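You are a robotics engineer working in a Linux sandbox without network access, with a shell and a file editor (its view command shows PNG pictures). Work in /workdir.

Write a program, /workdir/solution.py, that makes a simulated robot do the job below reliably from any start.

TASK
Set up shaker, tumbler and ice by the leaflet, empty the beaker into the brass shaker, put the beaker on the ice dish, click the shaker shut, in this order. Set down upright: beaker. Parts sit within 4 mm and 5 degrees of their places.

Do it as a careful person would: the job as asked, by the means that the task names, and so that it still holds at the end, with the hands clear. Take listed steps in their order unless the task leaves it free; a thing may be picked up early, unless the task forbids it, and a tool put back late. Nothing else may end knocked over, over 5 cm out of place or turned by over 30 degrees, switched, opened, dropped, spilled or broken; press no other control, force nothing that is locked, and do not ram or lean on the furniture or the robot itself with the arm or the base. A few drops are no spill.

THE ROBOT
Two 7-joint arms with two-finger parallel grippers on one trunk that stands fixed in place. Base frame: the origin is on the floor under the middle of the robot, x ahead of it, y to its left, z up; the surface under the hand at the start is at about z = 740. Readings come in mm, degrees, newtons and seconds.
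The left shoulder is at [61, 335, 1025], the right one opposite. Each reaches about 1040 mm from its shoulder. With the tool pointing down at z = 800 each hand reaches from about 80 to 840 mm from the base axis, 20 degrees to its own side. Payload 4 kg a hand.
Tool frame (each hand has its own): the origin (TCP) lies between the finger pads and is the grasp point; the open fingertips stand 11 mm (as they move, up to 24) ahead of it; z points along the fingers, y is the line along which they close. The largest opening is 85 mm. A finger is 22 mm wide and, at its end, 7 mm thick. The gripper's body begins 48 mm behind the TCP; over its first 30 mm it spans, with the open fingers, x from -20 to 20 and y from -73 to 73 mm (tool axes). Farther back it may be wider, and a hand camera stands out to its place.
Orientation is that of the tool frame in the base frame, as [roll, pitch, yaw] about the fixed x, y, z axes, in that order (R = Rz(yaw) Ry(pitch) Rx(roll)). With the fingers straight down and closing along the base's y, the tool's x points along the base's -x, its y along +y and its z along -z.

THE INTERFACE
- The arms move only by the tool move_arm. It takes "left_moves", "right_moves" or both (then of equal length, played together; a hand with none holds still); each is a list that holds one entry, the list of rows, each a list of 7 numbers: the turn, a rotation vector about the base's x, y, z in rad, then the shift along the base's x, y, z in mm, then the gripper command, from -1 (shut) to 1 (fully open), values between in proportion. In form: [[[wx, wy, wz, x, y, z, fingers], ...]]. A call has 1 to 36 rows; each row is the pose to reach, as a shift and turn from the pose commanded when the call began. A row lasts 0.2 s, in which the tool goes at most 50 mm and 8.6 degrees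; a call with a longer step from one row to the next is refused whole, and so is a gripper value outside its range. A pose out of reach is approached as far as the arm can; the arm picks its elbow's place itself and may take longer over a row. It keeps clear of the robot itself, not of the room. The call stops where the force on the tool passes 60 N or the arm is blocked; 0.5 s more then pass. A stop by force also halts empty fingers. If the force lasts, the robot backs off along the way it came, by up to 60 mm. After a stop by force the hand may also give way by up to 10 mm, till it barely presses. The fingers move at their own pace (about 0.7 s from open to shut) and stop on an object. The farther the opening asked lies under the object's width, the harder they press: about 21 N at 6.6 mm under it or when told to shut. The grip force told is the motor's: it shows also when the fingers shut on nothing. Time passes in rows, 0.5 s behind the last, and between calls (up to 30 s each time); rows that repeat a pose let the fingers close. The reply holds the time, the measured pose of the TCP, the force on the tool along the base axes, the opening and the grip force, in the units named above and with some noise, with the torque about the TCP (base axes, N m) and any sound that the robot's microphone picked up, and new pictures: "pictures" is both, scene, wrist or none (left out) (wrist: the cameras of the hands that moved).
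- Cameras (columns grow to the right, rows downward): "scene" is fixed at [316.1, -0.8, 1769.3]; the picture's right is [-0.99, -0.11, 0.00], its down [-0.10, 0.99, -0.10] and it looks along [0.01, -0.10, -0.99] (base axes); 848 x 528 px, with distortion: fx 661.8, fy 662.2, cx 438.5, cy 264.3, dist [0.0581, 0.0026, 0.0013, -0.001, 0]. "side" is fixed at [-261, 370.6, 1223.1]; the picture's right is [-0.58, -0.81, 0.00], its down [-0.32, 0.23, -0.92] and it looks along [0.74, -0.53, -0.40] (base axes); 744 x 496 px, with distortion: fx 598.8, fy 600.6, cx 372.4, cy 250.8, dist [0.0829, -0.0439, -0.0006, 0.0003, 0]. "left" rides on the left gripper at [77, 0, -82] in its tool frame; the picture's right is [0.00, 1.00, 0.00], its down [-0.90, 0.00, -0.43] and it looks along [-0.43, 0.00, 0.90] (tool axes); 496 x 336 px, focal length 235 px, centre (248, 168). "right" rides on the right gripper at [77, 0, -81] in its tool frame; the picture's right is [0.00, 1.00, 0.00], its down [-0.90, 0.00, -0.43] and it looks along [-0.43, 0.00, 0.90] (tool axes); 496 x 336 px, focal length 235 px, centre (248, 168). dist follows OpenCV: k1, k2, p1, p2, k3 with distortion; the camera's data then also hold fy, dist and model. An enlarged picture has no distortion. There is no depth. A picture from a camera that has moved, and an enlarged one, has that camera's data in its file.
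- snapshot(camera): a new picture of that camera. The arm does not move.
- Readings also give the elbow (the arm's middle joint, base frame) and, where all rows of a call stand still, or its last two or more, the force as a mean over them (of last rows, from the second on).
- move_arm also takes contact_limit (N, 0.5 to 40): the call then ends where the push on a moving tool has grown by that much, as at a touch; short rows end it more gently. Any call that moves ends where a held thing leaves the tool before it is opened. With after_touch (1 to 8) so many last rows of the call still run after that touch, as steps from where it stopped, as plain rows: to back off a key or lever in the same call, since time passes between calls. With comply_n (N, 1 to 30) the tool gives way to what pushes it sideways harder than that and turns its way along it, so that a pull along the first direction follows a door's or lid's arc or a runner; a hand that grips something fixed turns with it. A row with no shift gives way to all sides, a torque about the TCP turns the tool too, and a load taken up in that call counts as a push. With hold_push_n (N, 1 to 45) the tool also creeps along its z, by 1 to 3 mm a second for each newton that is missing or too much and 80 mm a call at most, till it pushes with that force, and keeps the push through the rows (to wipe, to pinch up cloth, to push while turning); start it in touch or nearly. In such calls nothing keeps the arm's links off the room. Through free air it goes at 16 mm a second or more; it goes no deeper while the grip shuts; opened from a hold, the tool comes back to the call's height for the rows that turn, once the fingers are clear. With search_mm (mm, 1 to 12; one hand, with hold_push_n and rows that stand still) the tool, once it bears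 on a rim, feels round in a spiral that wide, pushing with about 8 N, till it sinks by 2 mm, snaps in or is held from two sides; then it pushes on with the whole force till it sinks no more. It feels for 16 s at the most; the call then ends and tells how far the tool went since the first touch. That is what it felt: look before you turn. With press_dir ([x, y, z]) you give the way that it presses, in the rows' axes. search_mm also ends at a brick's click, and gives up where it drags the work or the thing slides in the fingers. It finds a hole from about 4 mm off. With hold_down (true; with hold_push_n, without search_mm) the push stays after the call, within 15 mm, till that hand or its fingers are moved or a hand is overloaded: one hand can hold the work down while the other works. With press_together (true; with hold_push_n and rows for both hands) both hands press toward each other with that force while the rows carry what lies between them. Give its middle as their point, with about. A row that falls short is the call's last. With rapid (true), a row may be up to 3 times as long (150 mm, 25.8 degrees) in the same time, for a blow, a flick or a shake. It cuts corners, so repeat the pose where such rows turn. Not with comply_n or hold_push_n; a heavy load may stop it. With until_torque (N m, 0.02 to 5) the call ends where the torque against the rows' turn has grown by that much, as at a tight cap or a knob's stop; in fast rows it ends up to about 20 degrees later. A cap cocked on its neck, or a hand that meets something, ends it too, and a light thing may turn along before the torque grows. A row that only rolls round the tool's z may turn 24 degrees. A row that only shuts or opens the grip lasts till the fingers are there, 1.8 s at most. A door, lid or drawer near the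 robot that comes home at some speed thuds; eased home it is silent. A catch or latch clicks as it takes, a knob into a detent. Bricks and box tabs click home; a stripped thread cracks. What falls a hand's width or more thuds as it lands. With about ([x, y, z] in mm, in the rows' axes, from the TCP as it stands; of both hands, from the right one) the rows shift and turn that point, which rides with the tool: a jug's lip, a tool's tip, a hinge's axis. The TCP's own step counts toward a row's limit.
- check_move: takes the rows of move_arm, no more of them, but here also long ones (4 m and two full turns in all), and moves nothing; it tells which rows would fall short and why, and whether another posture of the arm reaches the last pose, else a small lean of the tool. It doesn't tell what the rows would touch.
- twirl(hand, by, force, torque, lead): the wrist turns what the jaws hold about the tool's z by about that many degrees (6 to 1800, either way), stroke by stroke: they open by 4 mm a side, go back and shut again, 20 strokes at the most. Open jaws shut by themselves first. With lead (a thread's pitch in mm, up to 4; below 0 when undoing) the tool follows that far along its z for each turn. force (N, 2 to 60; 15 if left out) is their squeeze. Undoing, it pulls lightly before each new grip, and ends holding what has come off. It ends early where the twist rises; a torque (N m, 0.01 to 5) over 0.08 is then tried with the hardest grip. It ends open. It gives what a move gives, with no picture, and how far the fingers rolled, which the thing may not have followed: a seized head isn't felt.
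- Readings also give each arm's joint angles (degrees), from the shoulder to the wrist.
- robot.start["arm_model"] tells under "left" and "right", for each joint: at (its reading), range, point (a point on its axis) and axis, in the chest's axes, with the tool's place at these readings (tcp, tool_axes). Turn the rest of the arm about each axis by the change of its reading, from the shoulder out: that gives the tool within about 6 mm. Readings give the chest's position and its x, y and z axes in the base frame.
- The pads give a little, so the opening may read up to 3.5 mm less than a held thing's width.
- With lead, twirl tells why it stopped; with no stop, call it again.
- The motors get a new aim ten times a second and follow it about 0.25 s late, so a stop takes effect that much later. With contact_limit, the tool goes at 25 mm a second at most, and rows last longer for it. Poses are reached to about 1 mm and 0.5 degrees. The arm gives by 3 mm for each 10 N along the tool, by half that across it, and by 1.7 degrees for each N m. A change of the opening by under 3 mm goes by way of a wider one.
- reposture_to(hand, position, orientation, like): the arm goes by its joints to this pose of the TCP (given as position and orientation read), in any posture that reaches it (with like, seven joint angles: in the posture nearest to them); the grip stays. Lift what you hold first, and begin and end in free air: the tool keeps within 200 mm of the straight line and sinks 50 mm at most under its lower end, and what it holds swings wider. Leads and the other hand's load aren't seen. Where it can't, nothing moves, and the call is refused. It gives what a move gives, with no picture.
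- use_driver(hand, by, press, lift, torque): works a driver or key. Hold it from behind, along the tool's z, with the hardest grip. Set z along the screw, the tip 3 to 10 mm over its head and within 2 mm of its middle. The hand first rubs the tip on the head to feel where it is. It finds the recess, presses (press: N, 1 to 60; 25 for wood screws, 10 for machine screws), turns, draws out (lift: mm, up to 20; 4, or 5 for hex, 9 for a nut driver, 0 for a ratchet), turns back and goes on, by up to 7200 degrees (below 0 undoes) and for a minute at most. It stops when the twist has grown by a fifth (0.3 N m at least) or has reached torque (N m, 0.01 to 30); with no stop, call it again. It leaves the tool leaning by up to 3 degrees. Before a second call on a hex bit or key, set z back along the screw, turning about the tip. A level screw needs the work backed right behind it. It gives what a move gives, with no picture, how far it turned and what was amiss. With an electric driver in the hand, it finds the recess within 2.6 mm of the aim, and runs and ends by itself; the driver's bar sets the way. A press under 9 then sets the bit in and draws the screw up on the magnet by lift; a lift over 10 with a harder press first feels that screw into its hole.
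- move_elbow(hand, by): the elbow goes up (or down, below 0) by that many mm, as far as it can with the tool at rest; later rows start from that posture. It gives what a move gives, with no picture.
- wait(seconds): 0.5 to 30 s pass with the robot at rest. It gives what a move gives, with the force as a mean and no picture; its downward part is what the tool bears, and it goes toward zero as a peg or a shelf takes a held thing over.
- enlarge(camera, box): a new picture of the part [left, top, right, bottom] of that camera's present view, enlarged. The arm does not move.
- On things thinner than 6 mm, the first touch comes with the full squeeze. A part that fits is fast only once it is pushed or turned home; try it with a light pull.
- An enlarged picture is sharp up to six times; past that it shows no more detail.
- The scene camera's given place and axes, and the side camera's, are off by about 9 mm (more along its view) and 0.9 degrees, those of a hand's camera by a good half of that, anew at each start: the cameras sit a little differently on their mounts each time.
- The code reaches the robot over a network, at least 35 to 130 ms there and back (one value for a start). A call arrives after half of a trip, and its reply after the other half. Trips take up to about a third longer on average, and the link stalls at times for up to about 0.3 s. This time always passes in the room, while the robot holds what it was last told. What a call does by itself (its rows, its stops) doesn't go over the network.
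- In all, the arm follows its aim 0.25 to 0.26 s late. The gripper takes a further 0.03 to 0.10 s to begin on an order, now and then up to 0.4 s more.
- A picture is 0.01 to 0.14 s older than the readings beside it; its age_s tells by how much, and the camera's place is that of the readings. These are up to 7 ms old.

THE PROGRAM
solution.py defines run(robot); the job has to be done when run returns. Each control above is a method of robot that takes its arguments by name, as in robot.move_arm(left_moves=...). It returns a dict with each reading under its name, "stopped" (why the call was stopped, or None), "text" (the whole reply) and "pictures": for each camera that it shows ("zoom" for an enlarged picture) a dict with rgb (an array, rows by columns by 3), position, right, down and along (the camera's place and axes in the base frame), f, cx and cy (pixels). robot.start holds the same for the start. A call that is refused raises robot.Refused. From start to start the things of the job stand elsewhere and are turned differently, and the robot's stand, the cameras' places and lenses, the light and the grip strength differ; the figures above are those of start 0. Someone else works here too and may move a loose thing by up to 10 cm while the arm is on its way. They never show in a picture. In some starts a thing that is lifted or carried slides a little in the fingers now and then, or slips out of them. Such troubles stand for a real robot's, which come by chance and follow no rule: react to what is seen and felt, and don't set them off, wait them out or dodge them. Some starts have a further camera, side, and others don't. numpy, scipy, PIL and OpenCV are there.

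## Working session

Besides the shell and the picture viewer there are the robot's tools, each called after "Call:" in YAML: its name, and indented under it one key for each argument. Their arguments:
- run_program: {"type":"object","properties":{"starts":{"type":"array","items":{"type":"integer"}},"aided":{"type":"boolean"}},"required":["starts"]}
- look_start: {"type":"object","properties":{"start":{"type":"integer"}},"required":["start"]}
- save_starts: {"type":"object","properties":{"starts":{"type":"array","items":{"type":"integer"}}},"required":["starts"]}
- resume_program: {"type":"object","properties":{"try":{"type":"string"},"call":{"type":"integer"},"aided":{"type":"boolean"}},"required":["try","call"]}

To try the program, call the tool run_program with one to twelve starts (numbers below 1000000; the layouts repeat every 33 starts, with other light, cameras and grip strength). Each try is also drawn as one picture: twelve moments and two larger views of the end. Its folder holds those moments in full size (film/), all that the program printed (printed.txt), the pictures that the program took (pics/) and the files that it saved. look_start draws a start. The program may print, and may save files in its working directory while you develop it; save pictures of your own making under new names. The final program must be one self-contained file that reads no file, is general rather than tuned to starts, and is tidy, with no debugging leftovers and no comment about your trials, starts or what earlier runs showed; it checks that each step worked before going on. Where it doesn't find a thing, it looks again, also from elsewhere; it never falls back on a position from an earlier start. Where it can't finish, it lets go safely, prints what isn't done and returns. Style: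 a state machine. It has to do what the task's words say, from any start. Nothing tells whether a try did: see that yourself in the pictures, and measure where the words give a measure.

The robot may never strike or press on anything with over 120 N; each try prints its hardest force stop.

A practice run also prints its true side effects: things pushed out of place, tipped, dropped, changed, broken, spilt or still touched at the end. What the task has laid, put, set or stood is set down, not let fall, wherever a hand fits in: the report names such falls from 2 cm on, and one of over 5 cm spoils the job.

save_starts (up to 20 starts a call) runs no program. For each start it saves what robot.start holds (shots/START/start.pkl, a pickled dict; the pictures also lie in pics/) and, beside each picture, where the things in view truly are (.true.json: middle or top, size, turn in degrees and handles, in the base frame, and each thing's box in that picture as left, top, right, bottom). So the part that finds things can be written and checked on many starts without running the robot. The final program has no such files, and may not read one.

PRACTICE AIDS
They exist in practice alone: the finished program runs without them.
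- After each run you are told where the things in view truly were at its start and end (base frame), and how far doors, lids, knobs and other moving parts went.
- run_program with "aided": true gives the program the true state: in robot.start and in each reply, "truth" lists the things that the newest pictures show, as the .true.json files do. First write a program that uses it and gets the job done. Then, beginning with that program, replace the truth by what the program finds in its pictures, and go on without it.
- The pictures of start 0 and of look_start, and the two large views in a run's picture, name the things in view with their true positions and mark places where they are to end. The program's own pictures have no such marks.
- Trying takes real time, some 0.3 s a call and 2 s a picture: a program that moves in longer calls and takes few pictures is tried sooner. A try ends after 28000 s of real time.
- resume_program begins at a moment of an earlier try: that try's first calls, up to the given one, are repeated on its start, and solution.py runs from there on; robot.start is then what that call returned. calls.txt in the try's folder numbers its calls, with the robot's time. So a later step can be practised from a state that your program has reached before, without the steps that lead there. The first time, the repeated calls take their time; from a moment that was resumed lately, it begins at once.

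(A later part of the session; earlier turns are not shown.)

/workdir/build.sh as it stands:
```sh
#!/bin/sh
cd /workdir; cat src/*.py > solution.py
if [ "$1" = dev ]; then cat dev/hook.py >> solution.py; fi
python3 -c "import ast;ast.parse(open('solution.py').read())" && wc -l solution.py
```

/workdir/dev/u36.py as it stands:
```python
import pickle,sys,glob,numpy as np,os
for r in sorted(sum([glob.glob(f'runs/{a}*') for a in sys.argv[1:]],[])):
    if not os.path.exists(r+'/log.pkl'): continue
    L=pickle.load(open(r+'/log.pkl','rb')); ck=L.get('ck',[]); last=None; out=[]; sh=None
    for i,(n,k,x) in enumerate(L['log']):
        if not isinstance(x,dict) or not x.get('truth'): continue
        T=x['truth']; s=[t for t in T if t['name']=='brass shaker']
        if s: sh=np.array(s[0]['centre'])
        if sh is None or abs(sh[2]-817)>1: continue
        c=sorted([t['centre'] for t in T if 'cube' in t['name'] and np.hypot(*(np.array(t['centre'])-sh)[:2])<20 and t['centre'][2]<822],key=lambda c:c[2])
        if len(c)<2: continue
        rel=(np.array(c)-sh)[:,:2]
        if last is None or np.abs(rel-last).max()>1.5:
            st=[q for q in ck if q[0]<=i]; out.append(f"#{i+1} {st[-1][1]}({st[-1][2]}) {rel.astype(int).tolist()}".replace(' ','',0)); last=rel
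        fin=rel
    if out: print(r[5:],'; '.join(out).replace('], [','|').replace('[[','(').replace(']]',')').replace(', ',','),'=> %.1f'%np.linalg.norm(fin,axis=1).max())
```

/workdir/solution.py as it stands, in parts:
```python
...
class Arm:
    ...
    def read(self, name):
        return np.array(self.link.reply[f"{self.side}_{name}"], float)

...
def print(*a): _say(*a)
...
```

```bash
cd /workdir && python3 dev/u36.py 057 | cut -c1-250; for r in runs/057*; do echo $r $(grep -c "heard: snap" $r/log.txt) snaps; grep ">> push " $r/log.txt | sed -E 's/stopped in row//; s/sh \(.*cubes/cubes/' | cut -c9-150; done
```

```text
057_start338 #242 release(cube 2) (1,3|0,0); #252 check(cube 2) (1,8|0,9); #253 check(cube 2) (1,-2|0,0); #382 check(lid) (-1,-1|-2,1) => 2.0
057_start365 #191 release(cube 1) (0,2|0,0); #202 check(cube 1) (-1,2|-2,0) => 3.0
057_start371 #239 release(cube 3) (3,1|0,0); #249 check(cube 3) (7,1|9,-1); #250 check(cube 3) (0,1|1,0) => 2.2
057_start376 #295 release(cube 1) (0,1|0,-1) => 1.0
057_start383 #184 release(cube 2) (0,1|0,-1) => 2.0
057_start387 #186 release(cube 2) (1,-2|1,0) => 2.2
057_start404 #245 release(cube 3) (0,0|0,0) => 1.4
runs/057_start338 2 snaps
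23  21  [422.   27.8 949.9] [ 1.2 -0.4  3. ] cubes (-1, 0) (-1, -3) lid (-1, 0, 897, 1) cap
23  22  [420.5  31.4 948.6] [-1.5  0.4  1.7] cubes (-1, 0) (0, -2) lid (0, -1, 896, 0) cap
23  20  [418.3  30.2 955.5] [-0.7  0.   1.5] cubes (-1, 0) (0, -2) lid (0, -1, 896, 0) cap (0, -1, 919, 0)
23  19  [419.8  30.  955.4] [-0.4 -0.4  0.8] cubes (-1, 0) (0, -2) lid (0, 0, 896, 0) cap (0, 0, 919, 0)
runs/057_start365 2 snaps
23  19  [367.9 -20.3 948.7] [-0.4 -0.5  2.3] cubes (-4, -1) (-3, 1) lid (-2, -1, 896, 0) cap
23  20  [367.4 -19.8 948.8] [-0.6 -1.   2.3] cubes (-4, -1) (-3, 1) lid (-2, -1, 896, 0) cap
23  19  [365.4 -19.1 955.3] [-0.5 -0.3  1.7] cubes (-4, -1) (-3, 1) lid (-1, -1, 896, 0) cap (-1, -1, 919, 0)
23  17  [367.1 -18.8 955.4] [-0.8 -1.   1.2] cubes (-4, -1) (-3, 1) lid (-1, -1, 896, 0) cap (-1, -1, 919, 0)
runs/057_start371 2 snaps
23  20  [419.   28.4 948.6] [-0.7  2.4  2.2] cubes (1, 0) (-1, 1) lid (0, 0, 896, 0) cap
23  20  [420.4  28.2 948.6] [-0.3 -1.9  1.9] cubes (1, 0) (-1, 2) lid (0, 0, 896, 0) cap
23  20  [418.7  28.3 955.3] [-0.4 -0.5  1.8] cubes (1, 1) (-1, 2) lid (0, 0, 896, 0) cap (0, 0, 919, 0)
23  19  [418.7  28.  955.5] [-0.3 -0.7  0.6] cubes (1, 1) (0, 2) lid (1, 0, 896, 0) cap (1, 0, 919, 0)
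runs/057_start376 2 snaps
23  20  [418.2  27.5 948.7] [-1.  -0.1  3.5] cubes (-2, 1) (-1, 0) lid (-2, 0, 896, 0) cap
23  19  [418.5  28.2 948.8] [-0.6  0.   2.7] cubes (-2, 1) (-1, 0) lid (-1, 0, 896, 0) cap
23  21  [417.3  28.1 955.4] [ 0.1 -0.7  1.7] cubes (-2, 1) (-1, 0) lid (-1, 1, 896, 0) cap (-1, 1, 919, 0)
23  20  [417.7  26.8 955.4] [-0.3  0.1  1.7] cubes (-2, 1) (-1, 0) lid (-1, 1, 896, 0) cap (-1, 1, 919, 0)
runs/057_start383 2 snaps
23  20  [ 519.9 -122.3  948.6] [0.3 0.2 2.4] cubes (0, 0) (-1, 2) lid (-1, 1, 896, 0) cap
23  19  [ 517.6 -123.7  948.6] [ 0.3 -0.5  2.8] cubes (0, 0) (-1, 2) lid (-1, 1, 896, 0) cap
23  19  [ 518.9 -123.7  955.3] [ 0.7 -0.8  1.2] cubes (0, 0) (-1, 3) lid (-1, 1, 896, 0) cap (-1, 1, 919, 0)
23  18  [ 518.8 -123.3  955.3] [-0.9 -0.2  1. ] cubes (0, 0) (-1, 3) lid (0, 1, 896, 0) cap (0, 1, 919, 0)
runs/057_start387 2 snaps
23  20  [469.6 -19.7 948.7] [-0.1 -0.4  1.6] cubes (2, -1) (1, 1) lid (0, 1, 896, 0) cap
23  19  [470.  -22.7 948.5] [-0.4 -1.2  3.9] cubes (2, 0) (1, 1) lid (0, 1, 896, 0) cap
23  19  [469.7 -21.7 955.4] [-0.4  0.3  1.4] cubes (2, 0) (1, 1) lid (0, 1, 896, 0) cap (0, 1, 919, 0)
23  20  [470.1 -22.2 955.1] [-0.5 -0.6  1.6] cubes (2, 0) (1, 1) lid (1, 1, 896, 0) cap (1, 1, 919, 0)
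runs/057_start404 2 snaps
23  21  [419.2  30.6 948.7] [-1.3  0.8  3.7] cubes (0, -1) (0, -1) lid (1, -1, 896, 0) cap
23  21  [419.5  31.6 948.8] [-1.4  0.7  2.7] cubes (0, -1) (0, -1) lid (1, -1, 896, 0) cap
23  19  [418.9  29.9 955.4] [-0.4 -0.3  1.2] cubes (0, -1) (0, -1) lid (1, -1, 896, 0) cap (1, -1, 919, 0)
23  20  [419.2  29.3 955.2] [-0.2  0.2  0.6] cubes (0, -1) (1, -1) lid (1, 0, 896, 0) cap (1, 0, 919, 0)
```

```bash
cd /workdir && ./build.sh && rm -rf __pycache__ && wc -l solution.py && awk 'length>125' solution.py | wc -l && grep -n -i -E "hook|log\.txt|pickle|open\(|truth|debug|trial" solution.py; python -c "import ast;ast.parse(open('solution.py').read());print('ok')"; cp solution.py dev/final_B.py; rm -rf src_v7; cp -r src src_v7; ls
```

```text
2273 solution.py
2273 solution.py
0
ok
build.sh
data
dev
dump.py
m.py
mont.py
pics
runs
shots
solution.py
src
src_v1
src_v2
src_v3
src_v4
src_v5
src_v6
src_v7
start0
v
```

```bash
cd /workdir && cat src/70_job.py
```

```text
# ---------------------------------------------------------------- the job

class Step:
    """Putting a thing of some kind on or in a base; steps of one stage may be done in any order.

    The seat is where its foot belongs in the base's frame, and rim how far above that the foot may catch.
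    The fingertips go at most depth below a vessel's rim. A part that clicks has to be pushed home.
    A stacked cube glances off the lower one unless it is held quite level.
    """

    def __init__(self, stage, words, kind, base, seat, rim, depth=None, clicks=False, stacked=False):
        self.stage, self.words, self.kind, self.base, self.seat = stage, words, kind, base, Pose(seat)
        self.rim, self.depth, self.clicks, self.stacked = rim, depth, clicks, stacked
        self.with_dish = "dish" in (kind, base)


STEPS = (
    Step(1, "the shaker in the large well", "shaker", "stand", [Stand.WELLS["shaker"][0], 0, Stand.FLOOR], 12),
    Step(1, "the tumbler in the small well", "tumbler", "stand", [Stand.WELLS["tumbler"][0], 0, Stand.FLOOR], 12),
    Step(2, "the first cube in the shaker", "cube", "shaker", [0, 0, 3.5], 63, depth=35),
    Step(3, "the second cube in the shaker", "cube", "shaker", [0, 0, 40.5], 63, depth=35, stacked=True),
    Step(4, "the third cube in the tumbler", "cube", "tumbler", [0, 0, 8], 25, depth=0),
    Step(5, "the ice dish lying level", "dish", "board", [0, 0, 0], 5),
    Step(6, "the beaker emptied into the shaker and stood on the dish", "beaker", "dish", [0, 0, Dish.FLOOR], 5),
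    Step(7, "the strainer in the shaker", "strainer", "shaker", [0, 0, 110.5], 8),
    Step(8, "the lid clicked on", "lid", "shaker", [0, 0, 109], 9, clicks=True),
    Step(9, "the cap clicked on", "cap", "lid", [0, 0, 40], 18, clicks=True),
)
CUBES = ("cube 1", "cube 2", "cube 3")
NAMES = ("leaflet", "dish", "shaker", "beaker", "lid", "strainer", "tumbler", "cap") + CUBES
TRIES = 8
ICE_PLAY = 9.0
FINGER_REACH = 70.0
PUSHES = (23, 23, 28, 32)

# By how much a held thing stands farther out towards the camera than its outline makes it seem.
SEEN_SHORT = {"cube": 0.7, "strainer": 0.4, "lid": 0.7}

# Where to try after landing on a rim, as distance and direction from the hand's heading.
NUDGES = [size * level(a) for size, a in [(0, 0), *product((1.6, 3.2), (0, 180)), *product((1.6, 3), (60, 240, 120, 300)),
                                          (4.8, 0), (4.8, 180)]]

# Viewpoints are (heading, lean, distance). Those over the table come after a place,
# given from the stand and out to the hand's own side.
OVER_THE_TABLE = (((20, 310), 80, 15, 390), ((-50, 220), 0, 0, 390), ((100, 260), 0, 25, 400))
OVER_IT_AGAIN = (((-90, 340), 30, 10, 340), ((130, 340), 60, 25, 340),
                 ((130, 110), -20, 25, 340), ((-90, 110), -40, 20, 340))
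ROUND_THE_STAND = ((-80, 42, 300), (0, 32, 300), (80, 15, 300))
ROUND_A_PLACE = ((70, 0, 280), (0, 35, 280), (-70, 30, 280))
FROM_ABOVE = ((0, 11.3, 240),)
FROM_TWO_SIDES = ((40, 32, 230), (-40, 32, 230))


def level_gap(a, b):
    return float(np.linalg.norm((a - b)[:2]))


class Job:
    """The state machine: each state is a method that returns the next state."""

    def __init__(self, robot):
        self.link, self.scene = Link(robot), Scene()
        self.left, self.right = (Hand(self.link, side, self.scene) for side in HANDS)
        self.hand = self.right
        self.steps, self.placed = list(STEPS), []
        self.views, self.region, self.last_seen = [], None, None
        self.tries = self.looks = self.misses = self.slides = self.clicks_before = 0
        self.name = self.grip = self.target = self.yaw = self.origin = None
        self.setting_aside = self.seated = False

    def run(self):
        state = self.survey
        while state:
            try:
                state = state()
            except (Trouble, self.link.robot.Refused) as trouble:
                last_resort = {self.give_up: self.finish, self.finish: None}
                state = last_resort.get(state, self.retry(trouble, self.recover))

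    def retry(self, why, state):
        """That state, as long as there are tries left for the step."""
        print(f"Trouble: {why}")
        self.tries += 1
        return state if self.tries < TRIES else self.give_up

    @property
    def step(self):
        return self.steps[0]

    @property
    def clicked(self):
        return self.step.clicks and self.link.clicks > self.clicks_before

    def use(self, hand):
        """Makes it the working hand, with the other one out of its way."""
        (self.right if hand is self.left else self.left).park()
        self.hand = hand
        return hand

    def nearer_hand(self, point):
        return self.use(self.left if point[1] > self.scene["stand"].pose.p[1] else self.right)

    # finding the things

    def set_stand(self, pose):
        """The board and the wall go by the stand; till all things are found, room is left for them round it."""
        wall = self.left.arm.wall = self.right.arm.wall = pose.p[1] - Wall.FROM_STAND
        poses = {"stand": pose, "board": pose.at_height(TABLE), "unseen": pose.at_height(TABLE),
                 "wall": Pose([0, wall - SHAPES["wall"].half[1], 0])}
        self.scene.things.update((kind, Thing(kind, poses[kind])) for kind in poses)

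    def over_the_table(self, hand, viewpoints):
        views, middle = [], self.scene["stand"].pose.p
        for (ahead, out), heading, lean, distance in viewpoints:
            hand.look_from(middle + [ahead, out * hand.arm.sign, 10], heading * hand.arm.sign, lean, distance)
            views.append(hand.view(hand.wide_picture(), 7))
        return views

    def survey(self):
        """Looks over the table with each hand, and sets each hand's camera right by the stand."""
        known, self.views = self.views + [self.left.first_view, self.right.first_view], []
        self.set_stand(max((guess_stand([view]) for view in known), key=lambda guess: guess[0])[1])
        self.scene.things["leaflet"] = Thing("leaflet", Pose(self.scene["board"].pose.p + [200, 0, 0]))
        for hand in (self.right, self.left):
            self.use(hand)
            views = self.over_the_table(hand, OVER_THE_TABLE)
            views += hand.look_round(self.scene["stand"].centre, ROUND_THE_STAND)
            self.views += views
            self.set_stand(hand.calibrate(views, self.scene["stand"].pose))
        del self.scene.things["leaflet"]
        self.region = (self.scene["stand"].pose.p + [50, 0, 0], np.array([290, 480]))
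        return self.take_stock

    def take_stock(self):
        """Finds in the newest views whatever is missing."""
        things, search = self.scene.things, Search(self.views, *self.region)
        things.pop("unseen", None)
        missing = [name for name in NAMES if name not in things]
        for kind in dict.fromkeys(map(kind_of, missing)):
            names = [name for name in missing if kind_of(name) == kind]
            if kind == "cube" and "dish" in things and self.looks == 0:
                search = Search(self.views, things["dish"].centre, 200)
            lost = self.name in names and self.last_seen is not None
            hints = [self.last_seen, Pose(self.last_seen.p), self.origin or self.last_seen] if lost else []
            found = search.find(kind, self.scene.others(), hints)
            if lost and kind not in ("cube", "dish") and level_gap(self.last_seen.p, self.target.pose.p) < 60:
                found = sorted(found + [self.seen_at_target(self.views)], key=lambda thing: -thing.score)
            sure = (0.15 if kind == "leaflet" else 0.36) * (1 - 0.08 * self.looks)
            things.update((name, thing) for name, thing in zip(names, found) if thing.score > sure)
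        if any(name not in things for name in NAMES):
            return self.look_again
        self.looks, self.last_seen = 0, None
        return self.choose if self.target else self.examine_ice

    def seen_at_target(self, views):
        """The thing in hand as it may lie on its target, out of true."""
        kind = kind_of(self.name)
        pose, hiding = self.target.pose.shifted(5 * UP), opaque(self.scene.others(self.name, *self.placed))
        for reach in (14, 4):
            pose, score = fit_pose(SHAPES[kind], pose, views, reach, hiding)
        seen = Thing(kind, pose)
        seen.score = score * looks_right(seen, views)
        return seen

    def look_again(self):
        """Takes new views: first round the place where a lost thing was, then over the whole table."""
        self.looks += 1
        if self.looks > 4:
            print("Not found:", ", ".join(name for name in NAMES if name not in self.scene.things))
            return self.give_up
        self.set_stand(self.scene["stand"].pose)
        if self.last_seen is not None and self.looks == 1:
            place = np.append(self.last_seen.p[:2], np.clip(self.last_seen.p[2], TABLE + 25, TABLE + 80))
            self.views, self.region = self.nearer_hand(place).look_round(place, ROUND_A_PLACE), (place, 190)
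            self.forget_what_has_moved(place)
            return self.take_stock
        viewpoints = OVER_THE_TABLE if self.looks == 3 else OVER_IT_AGAIN
        for hand in (self.hand, self.right if self.hand is self.left else self.left):
            self.views = self.views[-9:] + self.over_the_table(self.use(hand), viewpoints)
        self.region = (self.scene["stand"].pose.p + [50, 0, 0], np.array([290, 540]))
        return self.take_stock

    def forget_what_has_moved(self, place):
        """What has moved one thing may have moved its neighbours."""
        for name in self.loose("leaflet"):
            thing = self.scene[name]
            if level_gap(thing.centre, place) < 130:
                seen = fit_resting(thing.kind, thing.pose, self.views, 4, self.scene.others(name, "unseen"))
                if seen.score < 0.55 * min(thing.score, 0.6):
                    del self.scene.things[name]

    def examine_ice(self):
        """The clear cubes get a closer look, and are sought anew with its help."""
        centres = np.array([self.scene[name].centre for name in CUBES])
        middle = centres.mean(0)
        radius = np.linalg.norm(centres - middle, axis=1).max() + 30
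        self.views = self.views + self.nearer_hand(middle).look_round(middle, ROUND_A_PLACE, radius)
        hints = [self.scene.things.pop(name).pose for name in CUBES]
        found = Search(self.views, middle, radius + 100).find("cube", self.scene.others(), hints)
        found = [cube for cube in found if cube.score > 0.34 - 0.03 * self.tries]
        self.scene.things.update(zip(CUBES, found))
        return self.choose if len(found) >= len(CUBES) else self.retry("a cube is not borne out", self.look_again)

    def loose(self, *but):
        """The names of the things that are on the table and not yet at their places."""
        return [name for name in NAMES if name in self.scene.things and name not in (*self.placed, *but)]

    def lose(self, pose):
        """Goes to look for the thing in hand, round the pose where it last was."""
        self.scene.things.pop(self.name, None)
        self.last_seen, self.seated = pose, False
        return self.look_again

    # one step: choose, approach, grasp, (pour,) carry, let down, release, check, (push home)

    def target_for(self, step):
        base = self.scene[step.base]
        seat = base.pose @ step.seat
        if step.depth is None:
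            return Target(seat, step.rim, JUST_PAST_THE_RIM if step.kind == "lid" else TILL_IT_TOUCHES)
        entered = [step.base] + [name for name in self.placed if name in CUBES]
        return Target(seat, step.rim, INTO_A_VESSEL, base.pose.p[2] + base.shape.height - step.depth, entered)

    def choose_grip(self, names, *targets):
        """Chooses one of the things, the hand, the grip and the target; after a failure, chance has a say in it."""
        per_degree = 0.6 if self.step.stacked else -0.4
        ways = [(cost + 0.5 * (hand is not self.hand) + per_degree * self.scene[name].pose.tilt, name, hand, *way)
                for name, hand in product(names, (self.left, self.right))
                for cost, *way in hand.ways_to_take(name, self.scene[name], targets)]
        chance = np.random.default_rng(self.tries).uniform(0, 1.5 * max(0, self.tries - 1), len(ways))
        for k in np.argsort([way[0] for way in ways] + chance)[:30]:
            _, name, hand, grip, target = ways[k]
            if not self.to_be_poured(name) or hand.could_pour(grip):
                self.name, self.grip, self.target = name, grip, target
                self.use(hand).hold = hold_for(self.scene[name])
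                return True
        return False

    def to_be_poured(self, name):
        return name == "beaker" and self.scene.beaker_full and not self.setting_aside

    def choose(self):
        """Chooses the next step, and how to take its thing."""
        if not self.steps:
            return self.finish
        self.name, self.setting_aside, self.seated = None, False, False
        if self.step.kind == "dish":
            return self.choose_for_dish
        for step in [step for step in self.steps if step.stage == self.step.stage]:
            self.steps.insert(0, self.steps.pop(self.steps.index(step)))
            self.target = self.target_for(step)
            names = [name for name in self.loose() if kind_of(name) == step.kind]
            if has_fallen(self.scene[names[0]]):
                return self.retry(f"the {step.kind} has fallen over", self.set_upright)
            if self.choose_grip(names, self.target):
                return self.approach
        return self.retry(f"there is no room to handle the {self.step.kind}", self.make_room)

    def choose_for_dish(self):
        """The dish stays where it is if it lies firmly; if not, it gets a new look and is shifted a little."""
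        self.name, dish = "dish", self.scene["dish"].pose
        firm = dish.tilt < 3 and stays_level(SHAPES["dish"], dish, self.scene.others("dish"), 12)
        place = None if firm or self.tries > 4 else self.scene.free_place("dish", dish)
        self.target, self.seated = Target(place or dish), place is None
        if place is None:
            return self.check
        if self.tries and self.choose_grip(["dish"], self.target):
            return self.approach
        return self.retry("the dish does not lie firmly", self.make_room if self.tries else self.lose(dish))

    def set_upright(self):
        """Stands a fallen thing up at a free place; if no grip does that, it is first laid so that one will."""
        name, self.setting_aside = self.step.kind, True
        fallen = self.scene[name].pose
        place = self.scene.free_place(name, fallen, room=110) or self.scene.free_place(name, fallen)
        if place is None:
            return self.make_room
        if self.choose_grip([name], Target(place)):
            return self.approach
        laid = [Thing(name, Pose(place.p, tilted(HALF_WAY_TILTS[name], a))) for a in range(0, 360, 45)]
< truncated lines 283-292 >
...scene[name].distance(crowded).min() for name in self.loose("leaflet", "dish", own)}
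        self.setting_aside = True
        for name in sorted((name for name in gaps if gaps[name] < 50), key=gaps.get) + [own]:
            pose = self.scene[name].pose
            place = self.scene.free_place(name, pose)
            if place and (place.gap(pose)[0] > 10 or pose.tilt > 6) and self.choose_grip([name], Target(place)):
                return self.approach
        self.name = own
        return self.lose(self.scene[own].pose)

    def approach(self):
        """Goes over the thing, then nearer, and makes sure each time that it is still there."""
        hand, thing = self.hand, self.scene[self.name]
        hand.arm.opening = hand.hold.opening
        hover = backed_off(thing.pose @ self.grip)
        overhead = raised(hover, thing.centre[2] + thing.size + 35)
        stages = (overhead, hover) if overhead.p[2] > hover.p[2] + 10 and effort(hand.arm, [overhead])[0] < 15 else (hover,)
        for go, pose in zip((hand.travel, hand.move), stages):
            go(pose)
            seen = hand.recognise(thing, self.scene.others(self.name))
            if seen.score < 0.28:
                return self.retry(f"the {self.name} is not where it was", self.lose(thing.pose))
        self.scene.things[self.name] = seen
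        return self.choose if seen.pose.gap(thing.pose)[0] > 5 else self.grasp

    def grasp(self):
        """Closes the hand on the thing and lifts it; for the dish's low rim, the depth is found by touch."""
        hand, arm, thing = self.hand, self.hand.arm, self.scene[self.name]
        pick = arm.allowing_for_sag(thing.pose @ self.grip)
        hand.move(backed_off(pick, STAND_OFF - 12), speed=60)
        if hand.move(pick, contact_limit=3) and arm.pose.gap(pick)[0] > 3:
            raise Trouble(f"the hand met something on the way to the {self.name}")
        if thing.kind == "dish":
            hand.move(backed_off(arm.aim, -10), speed=8, contact_limit=2)
            hand.move(backed_off(arm.pose, 2.5))
        arm.set_fingers(0)
        if abs(arm.width - hand.hold.width) > 5:
            raise Trouble(f"the fingers do not hold the {self.name} as they should")
        self.origin, self.misses = self.scene.things.pop(self.name).pose, 0
        hand.held = Thing(thing.kind, between_pads(arm.pose.inverse() @ thing.pose, self.grip.inverse()))
        if hand.move(arm.aim.shifted(25 * UP), contact_limit=14):
            self.target, self.setting_aside, self.seated = Target(self.origin), True, True
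            hand.move(pick, contact_limit=3)
            raise Trouble(f"the {self.name} is stuck")
        return self.pour if self.to_be_poured(self.name) else self.carry

    def pour(self):
        hand, arm, shaker = self.hand, self.hand.arm, self.scene["shaker"]
        self.measure_held()
        for choice in hand.ways_to_pour(hand.held, arm.aim, arm.joints)[:15]:
            way = pouring_way(shaker, hand.held, *choice)
            if arm.reaches(crossing(raised(arm.aim, way[0].p[2]), way[0], 4) + way):
                break
        else:
            raise Trouble("there is no way to pour from this grip")
        hand.travel(way[0])
        self.measure_held()
        way = pouring_way(shaker, hand.held, *choice)
        if not arm.reaches(way):
            raise Trouble("the arm cannot pour from here")
        try:
            hand.move(*way[:len(TIPS_BEFORE)], speed=80, spin=15, gently=True)
            stopped = arm.play(pouring_way(shaker, hand.held, *choice, TIPS_POURING)) or arm.play(way[-1:] * 10)
            if stopped:
                raise Trouble(stopped)
        finally:
            reached = int(np.argmin([arm.pose.gap(pose)[1] for pose in way]))
            hand.move(*way[reached::-1], speed=120, spin=25, gently=True)
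        if holds_drink(hand.look_at_held(), hand.held):
            raise Trouble("there is still drink in the beaker")
        self.scene.beaker_full = False
        return self.carry

    def setting_pose(self):
        return self.target.tool(self.hand.held.pose @ about_z(self.yaw), self.hand.hold.width)

    def measure_held(self):
        """Looks how the thing sits in the fingers; one that is not seen there is good only for setting aside."""
        view = self.hand.look_at_held()
        if not self.hand.held.score and not self.setting_aside:
            raise Trouble(f"the {self.name} does not sit in the fingers as it should")
        return view

    def carry(self):
        """Brings the thing over its target, and measures both from there."""
        hand, step, things = self.hand, self.step, self.scene.things
        self.measure_held()
        self.yaw = hand.yaw_to_set_down(self.target)
        hand.travel(self.setting_pose().shifted(self.target.lift * UP))
        self.measure_held()
        if self.setting_aside or step.base == "board":
            return self.let_down
        base = things[step.base]
        if step.base != "dish":
            mouth = self.target.pose.at_height(base.pose.p[2] + 0.8 * base.shape.height)
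            things[step.base] = hand.look_past_held(base, mouth.p)
            self.target = self.target_for(step)
        elif self.tries < 2 and not hand.is_over(base):
            del things["dish"]
            raise Trouble("the dish is not where it was")
        return self.let_down

    def let_down(self):
        """Lowers the thing till it touches; where it lands on a rim, it tries again a little to one side."""
        hand, arm, target = self.hand, self.hand.arm, self.target
        place = self.setting_pose()
        nudge = NUDGES[self.misses] - [SEEN_SHORT.get(hand.held.kind, 0), 0, 0]
        place = place.shifted(turn(UP, heading_of(place)) @ nudge)
        last, low_enough = target.descent
        for height, speed in ((target.rim + 13, 25), (target.rim + 4, 15), *last):
            if hand.move(arm.allowing_for_sag(place).shifted(height * UP), speed=speed, spin=10, contact_limit=2.5):
                break
        above = arm.pose.p[2] - place.p[2]
        if above < low_enough or self.misses and (self.setting_aside or self.step.with_dish):
            self.seated = True
            return self.release
        self.misses += 1
        if target.entered or self.misses == len(NUDGES):
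            raise Trouble(f"the {self.name} catches on something above its place")
        hand.move(arm.aim.shifted(12 * UP), speed=40, rest=1)
        self.measure_held()
        return self.let_down

    def release(self):
        hand, arm, target = self.hand, self.hand.arm, self.target
        kind, hand.held = hand.held.kind, None
        self.scene.things[self.name] = Thing(kind, target.pose)
        arm.set_fingers(hand.hold.width + 5 if target.entered else hand.hold.opening)
        hand.move(backed_off(arm.aim), speed=70, rest=1)
        return self.lose(target.pose) if self.setting_aside else self.check

    def check(self):
        """Looks whether the thing is at its place."""
        hand, target = self.hand, self.target
        thing = self.scene.things[self.name] = Thing(self.step.kind, target.pose)
        hand.arm.opening = FULL_OPENING
        if target.entered:
            return self.check_ice
        views = hand.look_round(thing.centre, FROM_TWO_SIDES, 125 if self.step.with_dish else thing.size + 10)
        hiding = opaque(self.scene.others(self.name, *self.placed))
        flat, score = fit_pose(thing.shape, target.pose, views, 5, hiding, LEVEL)
        free = fit_pose(thing.shape, flat, views, 3, hiding)[0]
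        there = score > 0.25 and flat.gap(target.pose)[0] < 4 and angle_between(free.axis, target.pose.axis) < 5
        if there:
            thing.pose, thing.score = flat, score
        if there and self.step.with_dish and self.tries < TRIES - 2:
            there = self.measure_dish(views) and level_gap(thing.pose.p, self.scene["dish"].pose.p) < 3.2
        if not there and not self.clicked:
            return self.retry(f"the {self.name} is not at its place", self.lose(target.pose))
        return self.push_home if self.step.clicks else self.next_step

    def measure_dish(self, views):
        """Gives whether the views show the dish about where it was; if not, it has to be found anew."""
        dish = self.scene["dish"]
        guesses, hiding = [dish.pose @ Pose([x, 0, 0]) for x in range(-100, 101, 10)], opaque(self.scene.others())
        dish.pose, score = best_fit(fit_pose(dish.shape, guess, views, 5, hiding, LEVEL) for guess in guesses)
        if score < 0.22:
            del self.scene.things["dish"]
        return "dish" in self.scene.things

    def check_ice(self):
        """Looks down into the vessel and measures the cube against its rim."""
        cube, vessel = self.scene[self.name], self.scene[self.step.base]
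        mouth = vessel.pose(vessel.shape.height * UP)
        views = self.hand.look_round(cube.centre, FROM_ABOVE, cube.size + 10)
        guesses = [cube.pose @ Pose([x, y, 0], turn(UP, yaw))
                   for x, y, yaw in product(range(-10, 11, 5), range(-10, 11, 5), range(-36, 37, 18))]
        pose, score = best_fit(fit_pose(CubeFromAbove(37, 37, 37), guess, views, 4, freedom=LEVEL) for guess in guesses)
        if score < 0.33:
            return self.retry(f"the {self.name} is not at its place", self.lose(cube.pose))
        wide = self.hand.close_view(mouth, vessel.shape.radius + 8)
        rim, rim_score = fit_pose(CLOSE_SHAPES[vessel.kind], vessel.pose, [wide], 4, freedom=LEVEL_UNTURNED)
        cube.pose = pose.shifted((vessel.pose.p - rim.p) * (rim_score > 0.33))
        return self.centre_ice if mouth[2] - cube.centre[2] < FINGER_REACH else self.next_step

    def centre_ice(self):
        """Slides the vessel's cubes to its axis by the upper one; a skewed pair is first squared up at the wall."""
        hand, arm, middle = self.hand, self.hand.arm, self.target.pose.p
        upper = self.scene[self.name]
        lower = next(self.scene[name] for name in self.placed if name in CUBES) if self.step.stacked else upper
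        low, high = ((cube.pose.p - middle) * [1, 1, 0] for cube in (lower, upper))
        if max(np.linalg.norm(low), np.linalg.norm(high)) < 2.6 or self.slides == 2:
            return self.next_step
        self.slides += 1
        skewed = np.linalg.norm(high - low) > 3.5
        side = max((level(lower.pose.yaw + a) for a in range(0, 360, 90)), key=lambda side: side @ (low - high))
        ends = [ICE_PLAY * side, np.zeros(3)] if skewed else [(high - low) / 2]
        arm.opening = 0
        top = Pose(middle + high / 3 + (upper.shape.height + fingertip(0)) * UP, tool_axes(heading_of(arm.aim)))
        hand.travel(top.shifted(70 * UP))
        hand.move(arm.allowing_for_sag(top).shifted(6 * UP), contact_limit=3)
        hand.move(arm.aim.shifted(-10 * UP), speed=5, contact_limit=2)
        start = arm.pose.p - high
        for end in ends:
            arm.move(arm.aim.shifted((start + end - arm.pose.p) * [1, 1, 0]), speed=5, hold_push_n=2.5)
        lower.pose = lower.pose.shifted(-low if skewed else ends[0] - high)
        hand.move(arm.aim.shifted(8 * UP), speed=15)
        hand.move(arm.aim.shifted(70 * UP), speed=70)
        return self.check

    def push_home(self):
        """Presses on the part's top with the fingertips; it is home once it has clicked and a further push is silent."""
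        hand, arm, thing = self.hand, self.hand.arm, self.scene[self.name]
        arm.opening = 32 if thing.kind == "lid" else 12
        top = Pose(thing.pose.p + (thing.shape.height + fingertip(arm.opening)) * UP, tool_axes(arm.outward(thing.centre)))
        hand.travel(top.shifted(30 * UP))
        for force in PUSHES:
            hand.move(arm.allowing_for_sag(top).shifted(8 * UP), contact_limit=3)
            over, clicks = arm.aim, self.link.clicks
            hand.move(over.shifted(-40 * UP), speed=6, contact_limit=force)
            hand.move(over.shifted(22 * UP), speed=40, rest=1)
            if self.clicked and self.link.clicks == clicks:
                return self.next_step
        return self.retry(f"the {self.name} does not click home", self.lose(thing.pose))

    def next_step(self):
        print("Done:", self.steps.pop(0).words)
        self.placed.append(self.name)
        self.name, self.origin, self.clicks_before = None, None, self.link.clicks
        self.tries = self.slides = 0
        return self.choose

    # when something went wrong, and the end

    def recover(self):
        """Gets the hand clear, and goes on from wherever the thing is now."""
        hand, arm = self.hand, self.hand.arm
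        if self.region is None:
            return self.survey
        if hand.holds:
            if self.seated:
                return self.release
            arm.move(raised(arm.aim, min(arm.aim.p[2] + 40, TABLE + 240)), speed=60)
            return self.set_aside
        if hand.held:
            self.scene.things[self.name], hand.held = Thing(hand.held.kind, arm.pose @ hand.held.pose), None
        if arm.opening < 1 and arm.width > 3:
            arm.set_fingers(arm.width + 16)
        if arm.pose.p[2] < TABLE + 200:
            arm.move(backed_off(arm.aim), speed=70)
        arm.opening = FULL_OPENING
        if self.name not in self.scene.things:
            return self.look_again
        thing = self.scene[self.name]
        in_vessel = self.target.entered and level_gap(thing.centre, self.target.pose.p) < 25
        return self.check if (self.seated or in_vessel or self.clicked) and not self.setting_aside else self.lose(thing.pose)

    def set_aside(self):
        """Heads for a free, level place, to take the thing anew from there."""
        place = self.scene.free_place(self.name, self.origin, 150, 30)
        self.target, self.setting_aside, self.misses = Target(place or self.origin), True, 0
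        return self.carry

    def give_up(self):
        """Sets down what is held, at a free place or else right below, and lets go."""
        hand, arm = self.hand, self.hand.arm
        try:
            if hand.holds and not self.seated:
                for state in (self.set_aside, self.carry, self.let_down):
                    state()
        except (Trouble, self.link.robot.Refused) as trouble:
            print(f"Trouble: {trouble}")
        if hand.holds and not self.seated:
            arm.move(arm.aim.at_height(TABLE), speed=25, contact_limit=4)
        if arm.opening < 1:
            hand.held = None
            arm.set_fingers(arm.width + 16)
            arm.move(backed_off(arm.aim), speed=70)
        return self.finish

    def finish(self):
        for hand in (self.hand, self.left, self.right):
            try:
                hand.park()
            except (Trouble, self.link.robot.Refused):
                hand.arm.move(raised(hand.arm.aim, TABLE + 300))
        print("Not done: " + "; ".join(step.words for step in self.steps) if self.steps else "The job is done.")


def run(robot):
    Job(robot).run()
```

Call:
run_program:
  starts: [407,408,409,410,411,412,413]

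```text
start 407: the program ran to its end; ended at 503 s after 342 calls; force stops 0; side effects: none; picture: runs/058_start407/film.png
truly, at the start (base frame, mm): brass shaker middle [660.0, 181.0, 799.0], turned -120.0 degrees; low tumbler middle [654.0, -140.0, 776.0], turned -15.0 degrees; big ice cube middle [455.0, 270.0, 772.0], turned -3.0 degrees; big ice cube middle [455.0, 208.0, 772.0], turned 4.0 degrees; big ice cube middle [455.0, 146.0, 772.0], turned -1.0 degrees; beaker middle [559.0, 307.0, 806.0], turned 14.0 degrees; ice dish middle [455.0, 208.0, 754.0], turned -90.0 degrees; strainer insert middle [522.0, -322.0, 763.0], turned 41.0 degrees; domed shaker lid middle [378.0, -104.0, 775.0], turned -18.0 degrees; shaker cap middle [397.0, -350.0, 757.0], turned 74.0 degrees
truly, at the end (base frame, mm): brass shaker middle [518.0, 29.0, 817.0], turned -103.0 degrees; low tumbler middle [518.0, -73.0, 794.0], turned -20.0 degrees; big ice cube middle [518.0, -74.0, 784.0], turned 0.0 degrees; big ice cube middle [518.0, 28.0, 780.0], turned 1.0 degrees; big ice cube middle [518.0, 29.0, 817.0], turned 0.0 degrees; beaker middle [454.0, 208.0, 810.0], turned -3.0 degrees; ice dish middle [455.0, 208.0, 754.0], turned -90.0 degrees; strainer insert middle [518.0, 29.0, 882.0], turned 44.0 degrees; domed shaker lid middle [518.0, 29.0, 896.0], turned -17.0 degrees; shaker cap middle [518.0, 29.0, 920.0], turned 7.0 degrees
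Done: the shaker in the large well
Done: the tumbler in the small well
Done: the first cube in the shaker
Done: the second cube in the shaker
Done: the third cube in the tumbler
Done: the ice dish lying level
Done: the beaker emptied into the shaker and stood on the dish
Done: the strainer in the shaker
Done: the lid clicked on
Done: the cap clicked on
The job is done.

start 408: the program ran to its end; ended at 619 s after 409 calls; force stops 0; side effects: none; picture: runs/058_start408/film.png
truly, at the start (base frame, mm): brass shaker middle [519.0, 39.0, 809.0], turned -140.0 degrees; low tumbler middle [560.0, -319.0, 776.0], turned -94.0 degrees; big ice cube middle [353.0, 120.0, 776.0], turned -3.0 degrees; big ice cube middle [353.0, 58.0, 776.0], turned 4.0 degrees; big ice cube middle [358.0, -3.0, 777.0], turned -1.0 degrees; beaker middle [427.0, 212.0, 796.0], turned 75.0 degrees; ice dish middle [325.0, 89.0, 754.0], turned -90.0 degrees; strainer insert middle [365.0, -538.0, 754.0], turned 92.0 degrees; domed shaker lid middle [277.0, -437.0, 775.0], turned -175.0 degrees; shaker cap middle [433.0, -455.0, 762.0], turned -19.0 degrees; slate stand middle [418.0, -170.0, 760.0], turned -90.0 degrees; shaker board middle [418.0, -170.0, 745.0], turned -90.0 degrees; leaflet middle [745.0, -188.0, 873.0], turned -89.0 degrees
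truly, at the end (base frame, mm): brass shaker middle [417.0, -123.0, 817.0], turned -161.0 degrees; low tumbler middle [417.0, -223.0, 794.0], turned -94.0 degrees; big ice cube middle [417.0, -222.0, 784.0], turned -2.0 degrees; big ice cube middle [418.0, -123.0, 780.0], turned 0.0 degrees; big ice cube middle [417.0, -123.0, 817.0], turned -1.0 degrees; beaker middle [330.0, 82.0, 810.0], turned 60.0 degrees; ice dish middle [330.0, 82.0, 754.0], turned -90.0 degrees; strainer insert middle [417.0, -123.0, 882.0], turned 115.0 degrees; domed shaker lid middle [417.0, -123.0, 896.0], turned -173.0 degrees; shaker cap middle [417.0, -123.0, 919.0], turned -19.0 degrees
Done: the shaker in the large well
Done: the tumbler in the small well
Done: the first cube in the shaker
Done: the second cube in the shaker
Done: the third cube in the tumbler
Trouble: the dish does not lie firmly
Done: the ice dish lying level
Done: the beaker emptied into the shaker and stood on the dish
Done: the strainer in the shaker
Done: the lid clicked on
Done: the cap clicked on
The job is done.

start 409: the program ran to its end; ended at 579 s after 350 calls; force stops 0; side effects: none; picture: runs/058_start409/film.png
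truly, at the start (base frame, mm): brass shaker middle [557.0, 178.0, 804.0], turned -102.0 degrees; low tumbler middle [522.0, -145.0, 786.0], turned 171.0 degrees; big ice cube middle [355.0, 270.0, 772.0], turned -3.0 degrees; big ice cube middle [355.0, 208.0, 772.0], turned 4.0 degrees; big ice cube middle [355.0, 146.0, 772.0], turned -1.0 degrees; beaker middle [439.0, 308.0, 806.0], turned -84.0 degrees; ice dish middle [355.0, 208.0, 754.0], turned -90.0 degrees; strainer insert middle [514.0, -257.0, 763.0], turned 162.0 degrees; domed shaker lid middle [366.0, -200.0, 779.0], turned -90.0 degrees; shaker cap middle [331.0, -20.0, 762.0], turned 176.0 degrees; slate stand middle [418.0, -20.0, 760.0], turned -90.0 degrees; shaker board middle [418.0, -20.0, 745.0], turned -90.0 degrees
truly, at the end (base frame, mm): brass shaker middle [417.0, 29.0, 817.0], turned -132.0 degrees; low tumbler middle [418.0, -73.0, 794.0], turned 159.0 degrees; big ice cube middle [417.0, -74.0, 784.0], turned 89.0 degrees; big ice cube middle [417.0, 29.0, 780.0], turned 0.0 degrees; big ice cube middle [417.0, 28.0, 817.0], turned 0.0 degrees; beaker middle [355.0, 208.0, 810.0], turned -128.0 degrees; ice dish middle [355.0, 208.0, 754.0], turned -90.0 degrees; strainer insert middle [417.0, 29.0, 882.0], turned 163.0 degrees; domed shaker lid middle [417.0, 29.0, 896.0], turned -89.0 degrees; shaker cap middle [417.0, 29.0, 919.0], turned 176.0 degrees
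Done: the shaker in the large well
Done: the tumbler in the small well
Done: the first cube in the shaker
Done: the second cube in the shaker
Done: the third cube in the tumbler
Done: the ice dish lying level
Done: the beaker emptied into the shaker and stood on the dish
Done: the strainer in the shaker
Done: the lid clicked on
Done: the cap clicked on
The job is done.

start 410: the program ran to its end; ended at 548 s after 355 calls; force stops 0; side effects: none; picture: runs/058_start410/film.png
truly, at the start (base frame, mm): brass shaker middle [601.0, 79.0, 804.0], turned -105.0 degrees; low tumbler middle [624.0, -134.0, 776.0], turned -147.0 degrees; big ice cube middle [404.0, 273.0, 768.0], turned 0.0 degrees; big ice cube middle [406.0, 224.0, 772.0], turned 6.0 degrees; big ice cube middle [405.0, 146.0, 768.0], turned -1.0 degrees; beaker middle [614.0, 257.0, 796.0], turned 45.0 degrees; ice dish middle [431.0, 214.0, 754.0], turned -173.0 degrees; strainer insert middle [523.0, -387.0, 754.0], turned 140.0 degrees; domed shaker lid middle [379.0, -307.0, 779.0], turned 41.0 degrees; shaker cap middle [546.0, -261.0, 762.0], turned 131.0 degrees; slate stand middle [468.0, -20.0, 760.0], turned -90.0 degrees; shaker board middle [468.0, -20.0, 745.0], turned -90.0 degrees; leaflet middle [783.0, -60.0, 873.0], turned -89.0 degrees
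truly, at the end (base frame, mm): brass shaker middle [469.0, 27.0, 817.0], turned 179.0 degrees; low tumbler middle [468.0, -74.0, 794.0], turned -162.0 degrees; big ice cube middle [465.0, 32.0, 817.0], turned 0.0 degrees; big ice cube middle [466.0, 31.0, 780.0], turned -1.0 degrees; big ice cube middle [468.0, -74.0, 784.0], turned -1.0 degrees; beaker middle [431.0, 211.0, 810.0], turned 7.0 degrees; ice dish middle [431.0, 211.0, 754.0], turned -172.0 degrees; strainer insert middle [469.0, 27.0, 882.0], turned 140.0 degrees; domed shaker lid middle [469.0, 27.0, 896.0], turned 40.0 degrees; shaker cap middle [469.0, 27.0, 919.0], turned 131.0 degrees
Done: the shaker in the large well
Done: the tumbler in the small well
Done: the first cube in the shaker
Done: the second cube in the shaker
Done: the third cube in the tumbler
Done: the ice dish lying level
Done: the beaker emptied into the shaker and stood on the dish
Done: the strainer in the shaker
Done: the lid clicked on
Done: the cap clicked on
The job is done.

start 411: the program ran to its end; ended at 554 s after 359 calls; force stops 0; side effects: none; picture: runs/058_start411/film.png
truly, at the start (base frame, mm): brass shaker middle [592.0, 140.0, 809.0], turned -89.0 degrees; low tumbler middle [655.0, -142.0, 776.0], turned 178.0 degrees; big ice cube middle [455.0, 220.0, 772.0], turned -3.0 degrees; big ice cube middle [455.0, 158.0, 772.0], turned 4.0 degrees; big ice cube middle [455.0, 96.0, 772.0], turned -1.0 degrees; beaker middle [568.0, 320.0, 796.0], turned 114.0 degrees; ice dish middle [455.0, 158.0, 754.0], turned -90.0 degrees; strainer insert middle [415.0, -384.0, 763.0], turned -40.0 degrees; domed shaker lid middle [654.0, -15.0, 775.0], turned 54.0 degrees; shaker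 cap middle [674.0, -254.0, 752.0], turned 110.0 degrees; slate stand middle [518.0, -70.0, 760.0], turned -90.0 degrees; shaker board middle [518.0, -70.0, 745.0], turned -90.0 degrees
truly, at the end (base frame, mm): brass shaker middle [519.0, -22.0, 817.0], turned -29.0 degrees; low tumbler middle [519.0, -123.0, 794.0], turned 179.0 degrees; big ice cube middle [520.0, -21.0, 817.0], turned 0.0 degrees; big ice cube middle [519.0, -121.0, 784.0], turned 0.0 degrees; big ice cube middle [519.0, -22.0, 780.0], turned -1.0 degrees; beaker middle [456.0, 157.0, 810.0], turned 98.0 degrees; ice dish middle [455.0, 158.0, 754.0], turned -90.0 degrees; strainer insert middle [519.0, -23.0, 882.0], turned -43.0 degrees; domed shaker lid middle [519.0, -22.0, 896.0], turned 54.0 degrees; shaker cap middle [519.0, -22.0, 920.0], turned 110.0 degrees
Done: the shaker in the large well
Done: the tumbler in the small well
Done: the first cube in the shaker
Done: the second cube in the shaker
Done: the third cube in the tumbler
Done: the ice dish lying level
Done: the beaker emptied into the shaker and stood on the dish
Done: the strainer in the shaker
Done: the lid clicked on
Done: the cap clicked on
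The job is done.

start 412: the program ran to its end; ended at 503 s after 346 calls; force stops 0; side effects: none; picture: runs/058_start412/film.png
truly, at the start (base frame, mm): brass shaker middle [684.0, -87.0, 777.0], turned -98.0 degrees; low tumbler middle [656.0, -154.0, 781.0], turned 171.0 degrees; big ice cube middle [455.0, 170.0, 768.0], turned -3.0 degrees; big ice cube middle [455.0, 108.0, 768.0], turned 4.0 degrees; big ice cube middle [455.0, 46.0, 768.0], turned -1.0 degrees; beaker middle [607.0, 174.0, 806.0], turned -176.0 degrees; ice dish middle [522.0, 77.0, 754.0], turned -88.0 degrees; strainer insert middle [483.0, -493.0, 753.0], turned 28.0 degrees; domed shaker lid middle [389.0, -141.0, 776.0], turned -84.0 degrees; shaker cap middle [657.0, -350.0, 752.0], turned 23.0 degrees; slate stand middle [518.0, -120.0, 760.0], turned -90.0 degrees; shaker board middle [518.0, -120.0, 745.0], turned -90.0 degrees
truly, at the end (base frame, mm): brass shaker middle [519.0, -73.0, 817.0], turned -70.0 degrees; low tumbler middle [517.0, -175.0, 794.0], turned 158.0 degrees; big ice cube middle [517.0, -176.0, 784.0], turned 0.0 degrees; big ice cube middle [518.0, -73.0, 817.0], turned 0.0 degrees; big ice cube middle [518.0, -72.0, 780.0], turned 0.0 degrees; beaker middle [522.0, 69.0, 810.0], turned -174.0 degrees; ice dish middle [522.0, 77.0, 754.0], turned -88.0 degrees; strainer insert middle [518.0, -73.0, 882.0], turned 29.0 degrees; domed shaker lid middle [519.0, -73.0, 896.0], turned -88.0 degrees; shaker cap middle [519.0, -73.0, 919.0], turned 23.0 degrees
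Done: the tumbler in the small well
Done: the shaker in the large well
Done: the first cube in the shaker
Done: the second cube in the shaker
Done: the third cube in the tumbler
Done: the ice dish lying level
Done: the beaker emptied into the shaker and stood on the dish
Done: the strainer in the shaker
Done: the lid clicked on
Done: the cap clicked on
The job is done.

start 413: the program ran to its end; ended at 645 s after 410 calls; force stops 0; side effects: none; picture: runs/058_start413/film.png
truly, at the start (base frame, mm): brass shaker middle [548.0, 72.0, 809.0], turned -78.0 degrees; low tumbler middle [589.0, -284.0, 783.0], turned 107.0 degrees; big ice cube middle [404.0, 172.0, 776.0], turned -3.0 degrees; big ice cube middle [408.0, 82.0, 768.0], turned 2.0 degrees; big ice cube middle [405.0, 45.0, 768.0], turned 0.0 degrees; beaker middle [568.0, 251.0, 796.0], turned -96.0 degrees; ice dish middle [425.0, 214.0, 754.0], turned -82.0 degrees; strainer insert middle [585.0, -169.0, 761.0], turned 82.0 degrees; domed shaker lid middle [515.0, -487.0, 774.0], turned -172.0 degrees; shaker cap middle [319.0, -419.0, 752.0], turned -5.0 degrees; slate stand middle [468.0, -120.0, 760.0], turned -90.0 degrees; shaker board middle [468.0, -120.0, 745.0], turned -90.0 degrees
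truly, at the end (base frame, mm): brass shaker middle [469.0, -73.0, 817.0], turned -77.0 degrees; low tumbler middle [468.0, -173.0, 794.0], turned 91.0 degrees; big ice cube middle [470.0, -75.0, 780.0], turned 0.0 degrees; big ice cube middle [468.0, -173.0, 784.0], turned 0.0 degrees; big ice cube middle [469.0, -73.0, 817.0], turned 0.0 degrees; beaker middle [424.0, 189.0, 810.0], turned -103.0 degrees; ice dish middle [425.0, 189.0, 754.0], turned -83.0 degrees; strainer insert middle [469.0, -73.0, 882.0], turned 81.0 degrees; domed shaker lid middle [469.0, -73.0, 896.0], turned -165.0 degrees; shaker cap middle [469.0, -73.0, 919.0], turned -5.0 degrees
Done: the shaker in the large well
Done: the tumbler in the small well
Done: the first cube in the shaker
Done: the second cube in the shaker
Done: the third cube in the tumbler
Trouble: the dish does not lie firmly
Done: the ice dish lying level
Done: the beaker emptied into the shaker and stood on the dish
Done: the strainer in the shaker
Done: the lid clicked on
Done: the cap clicked on
The job is done.
```

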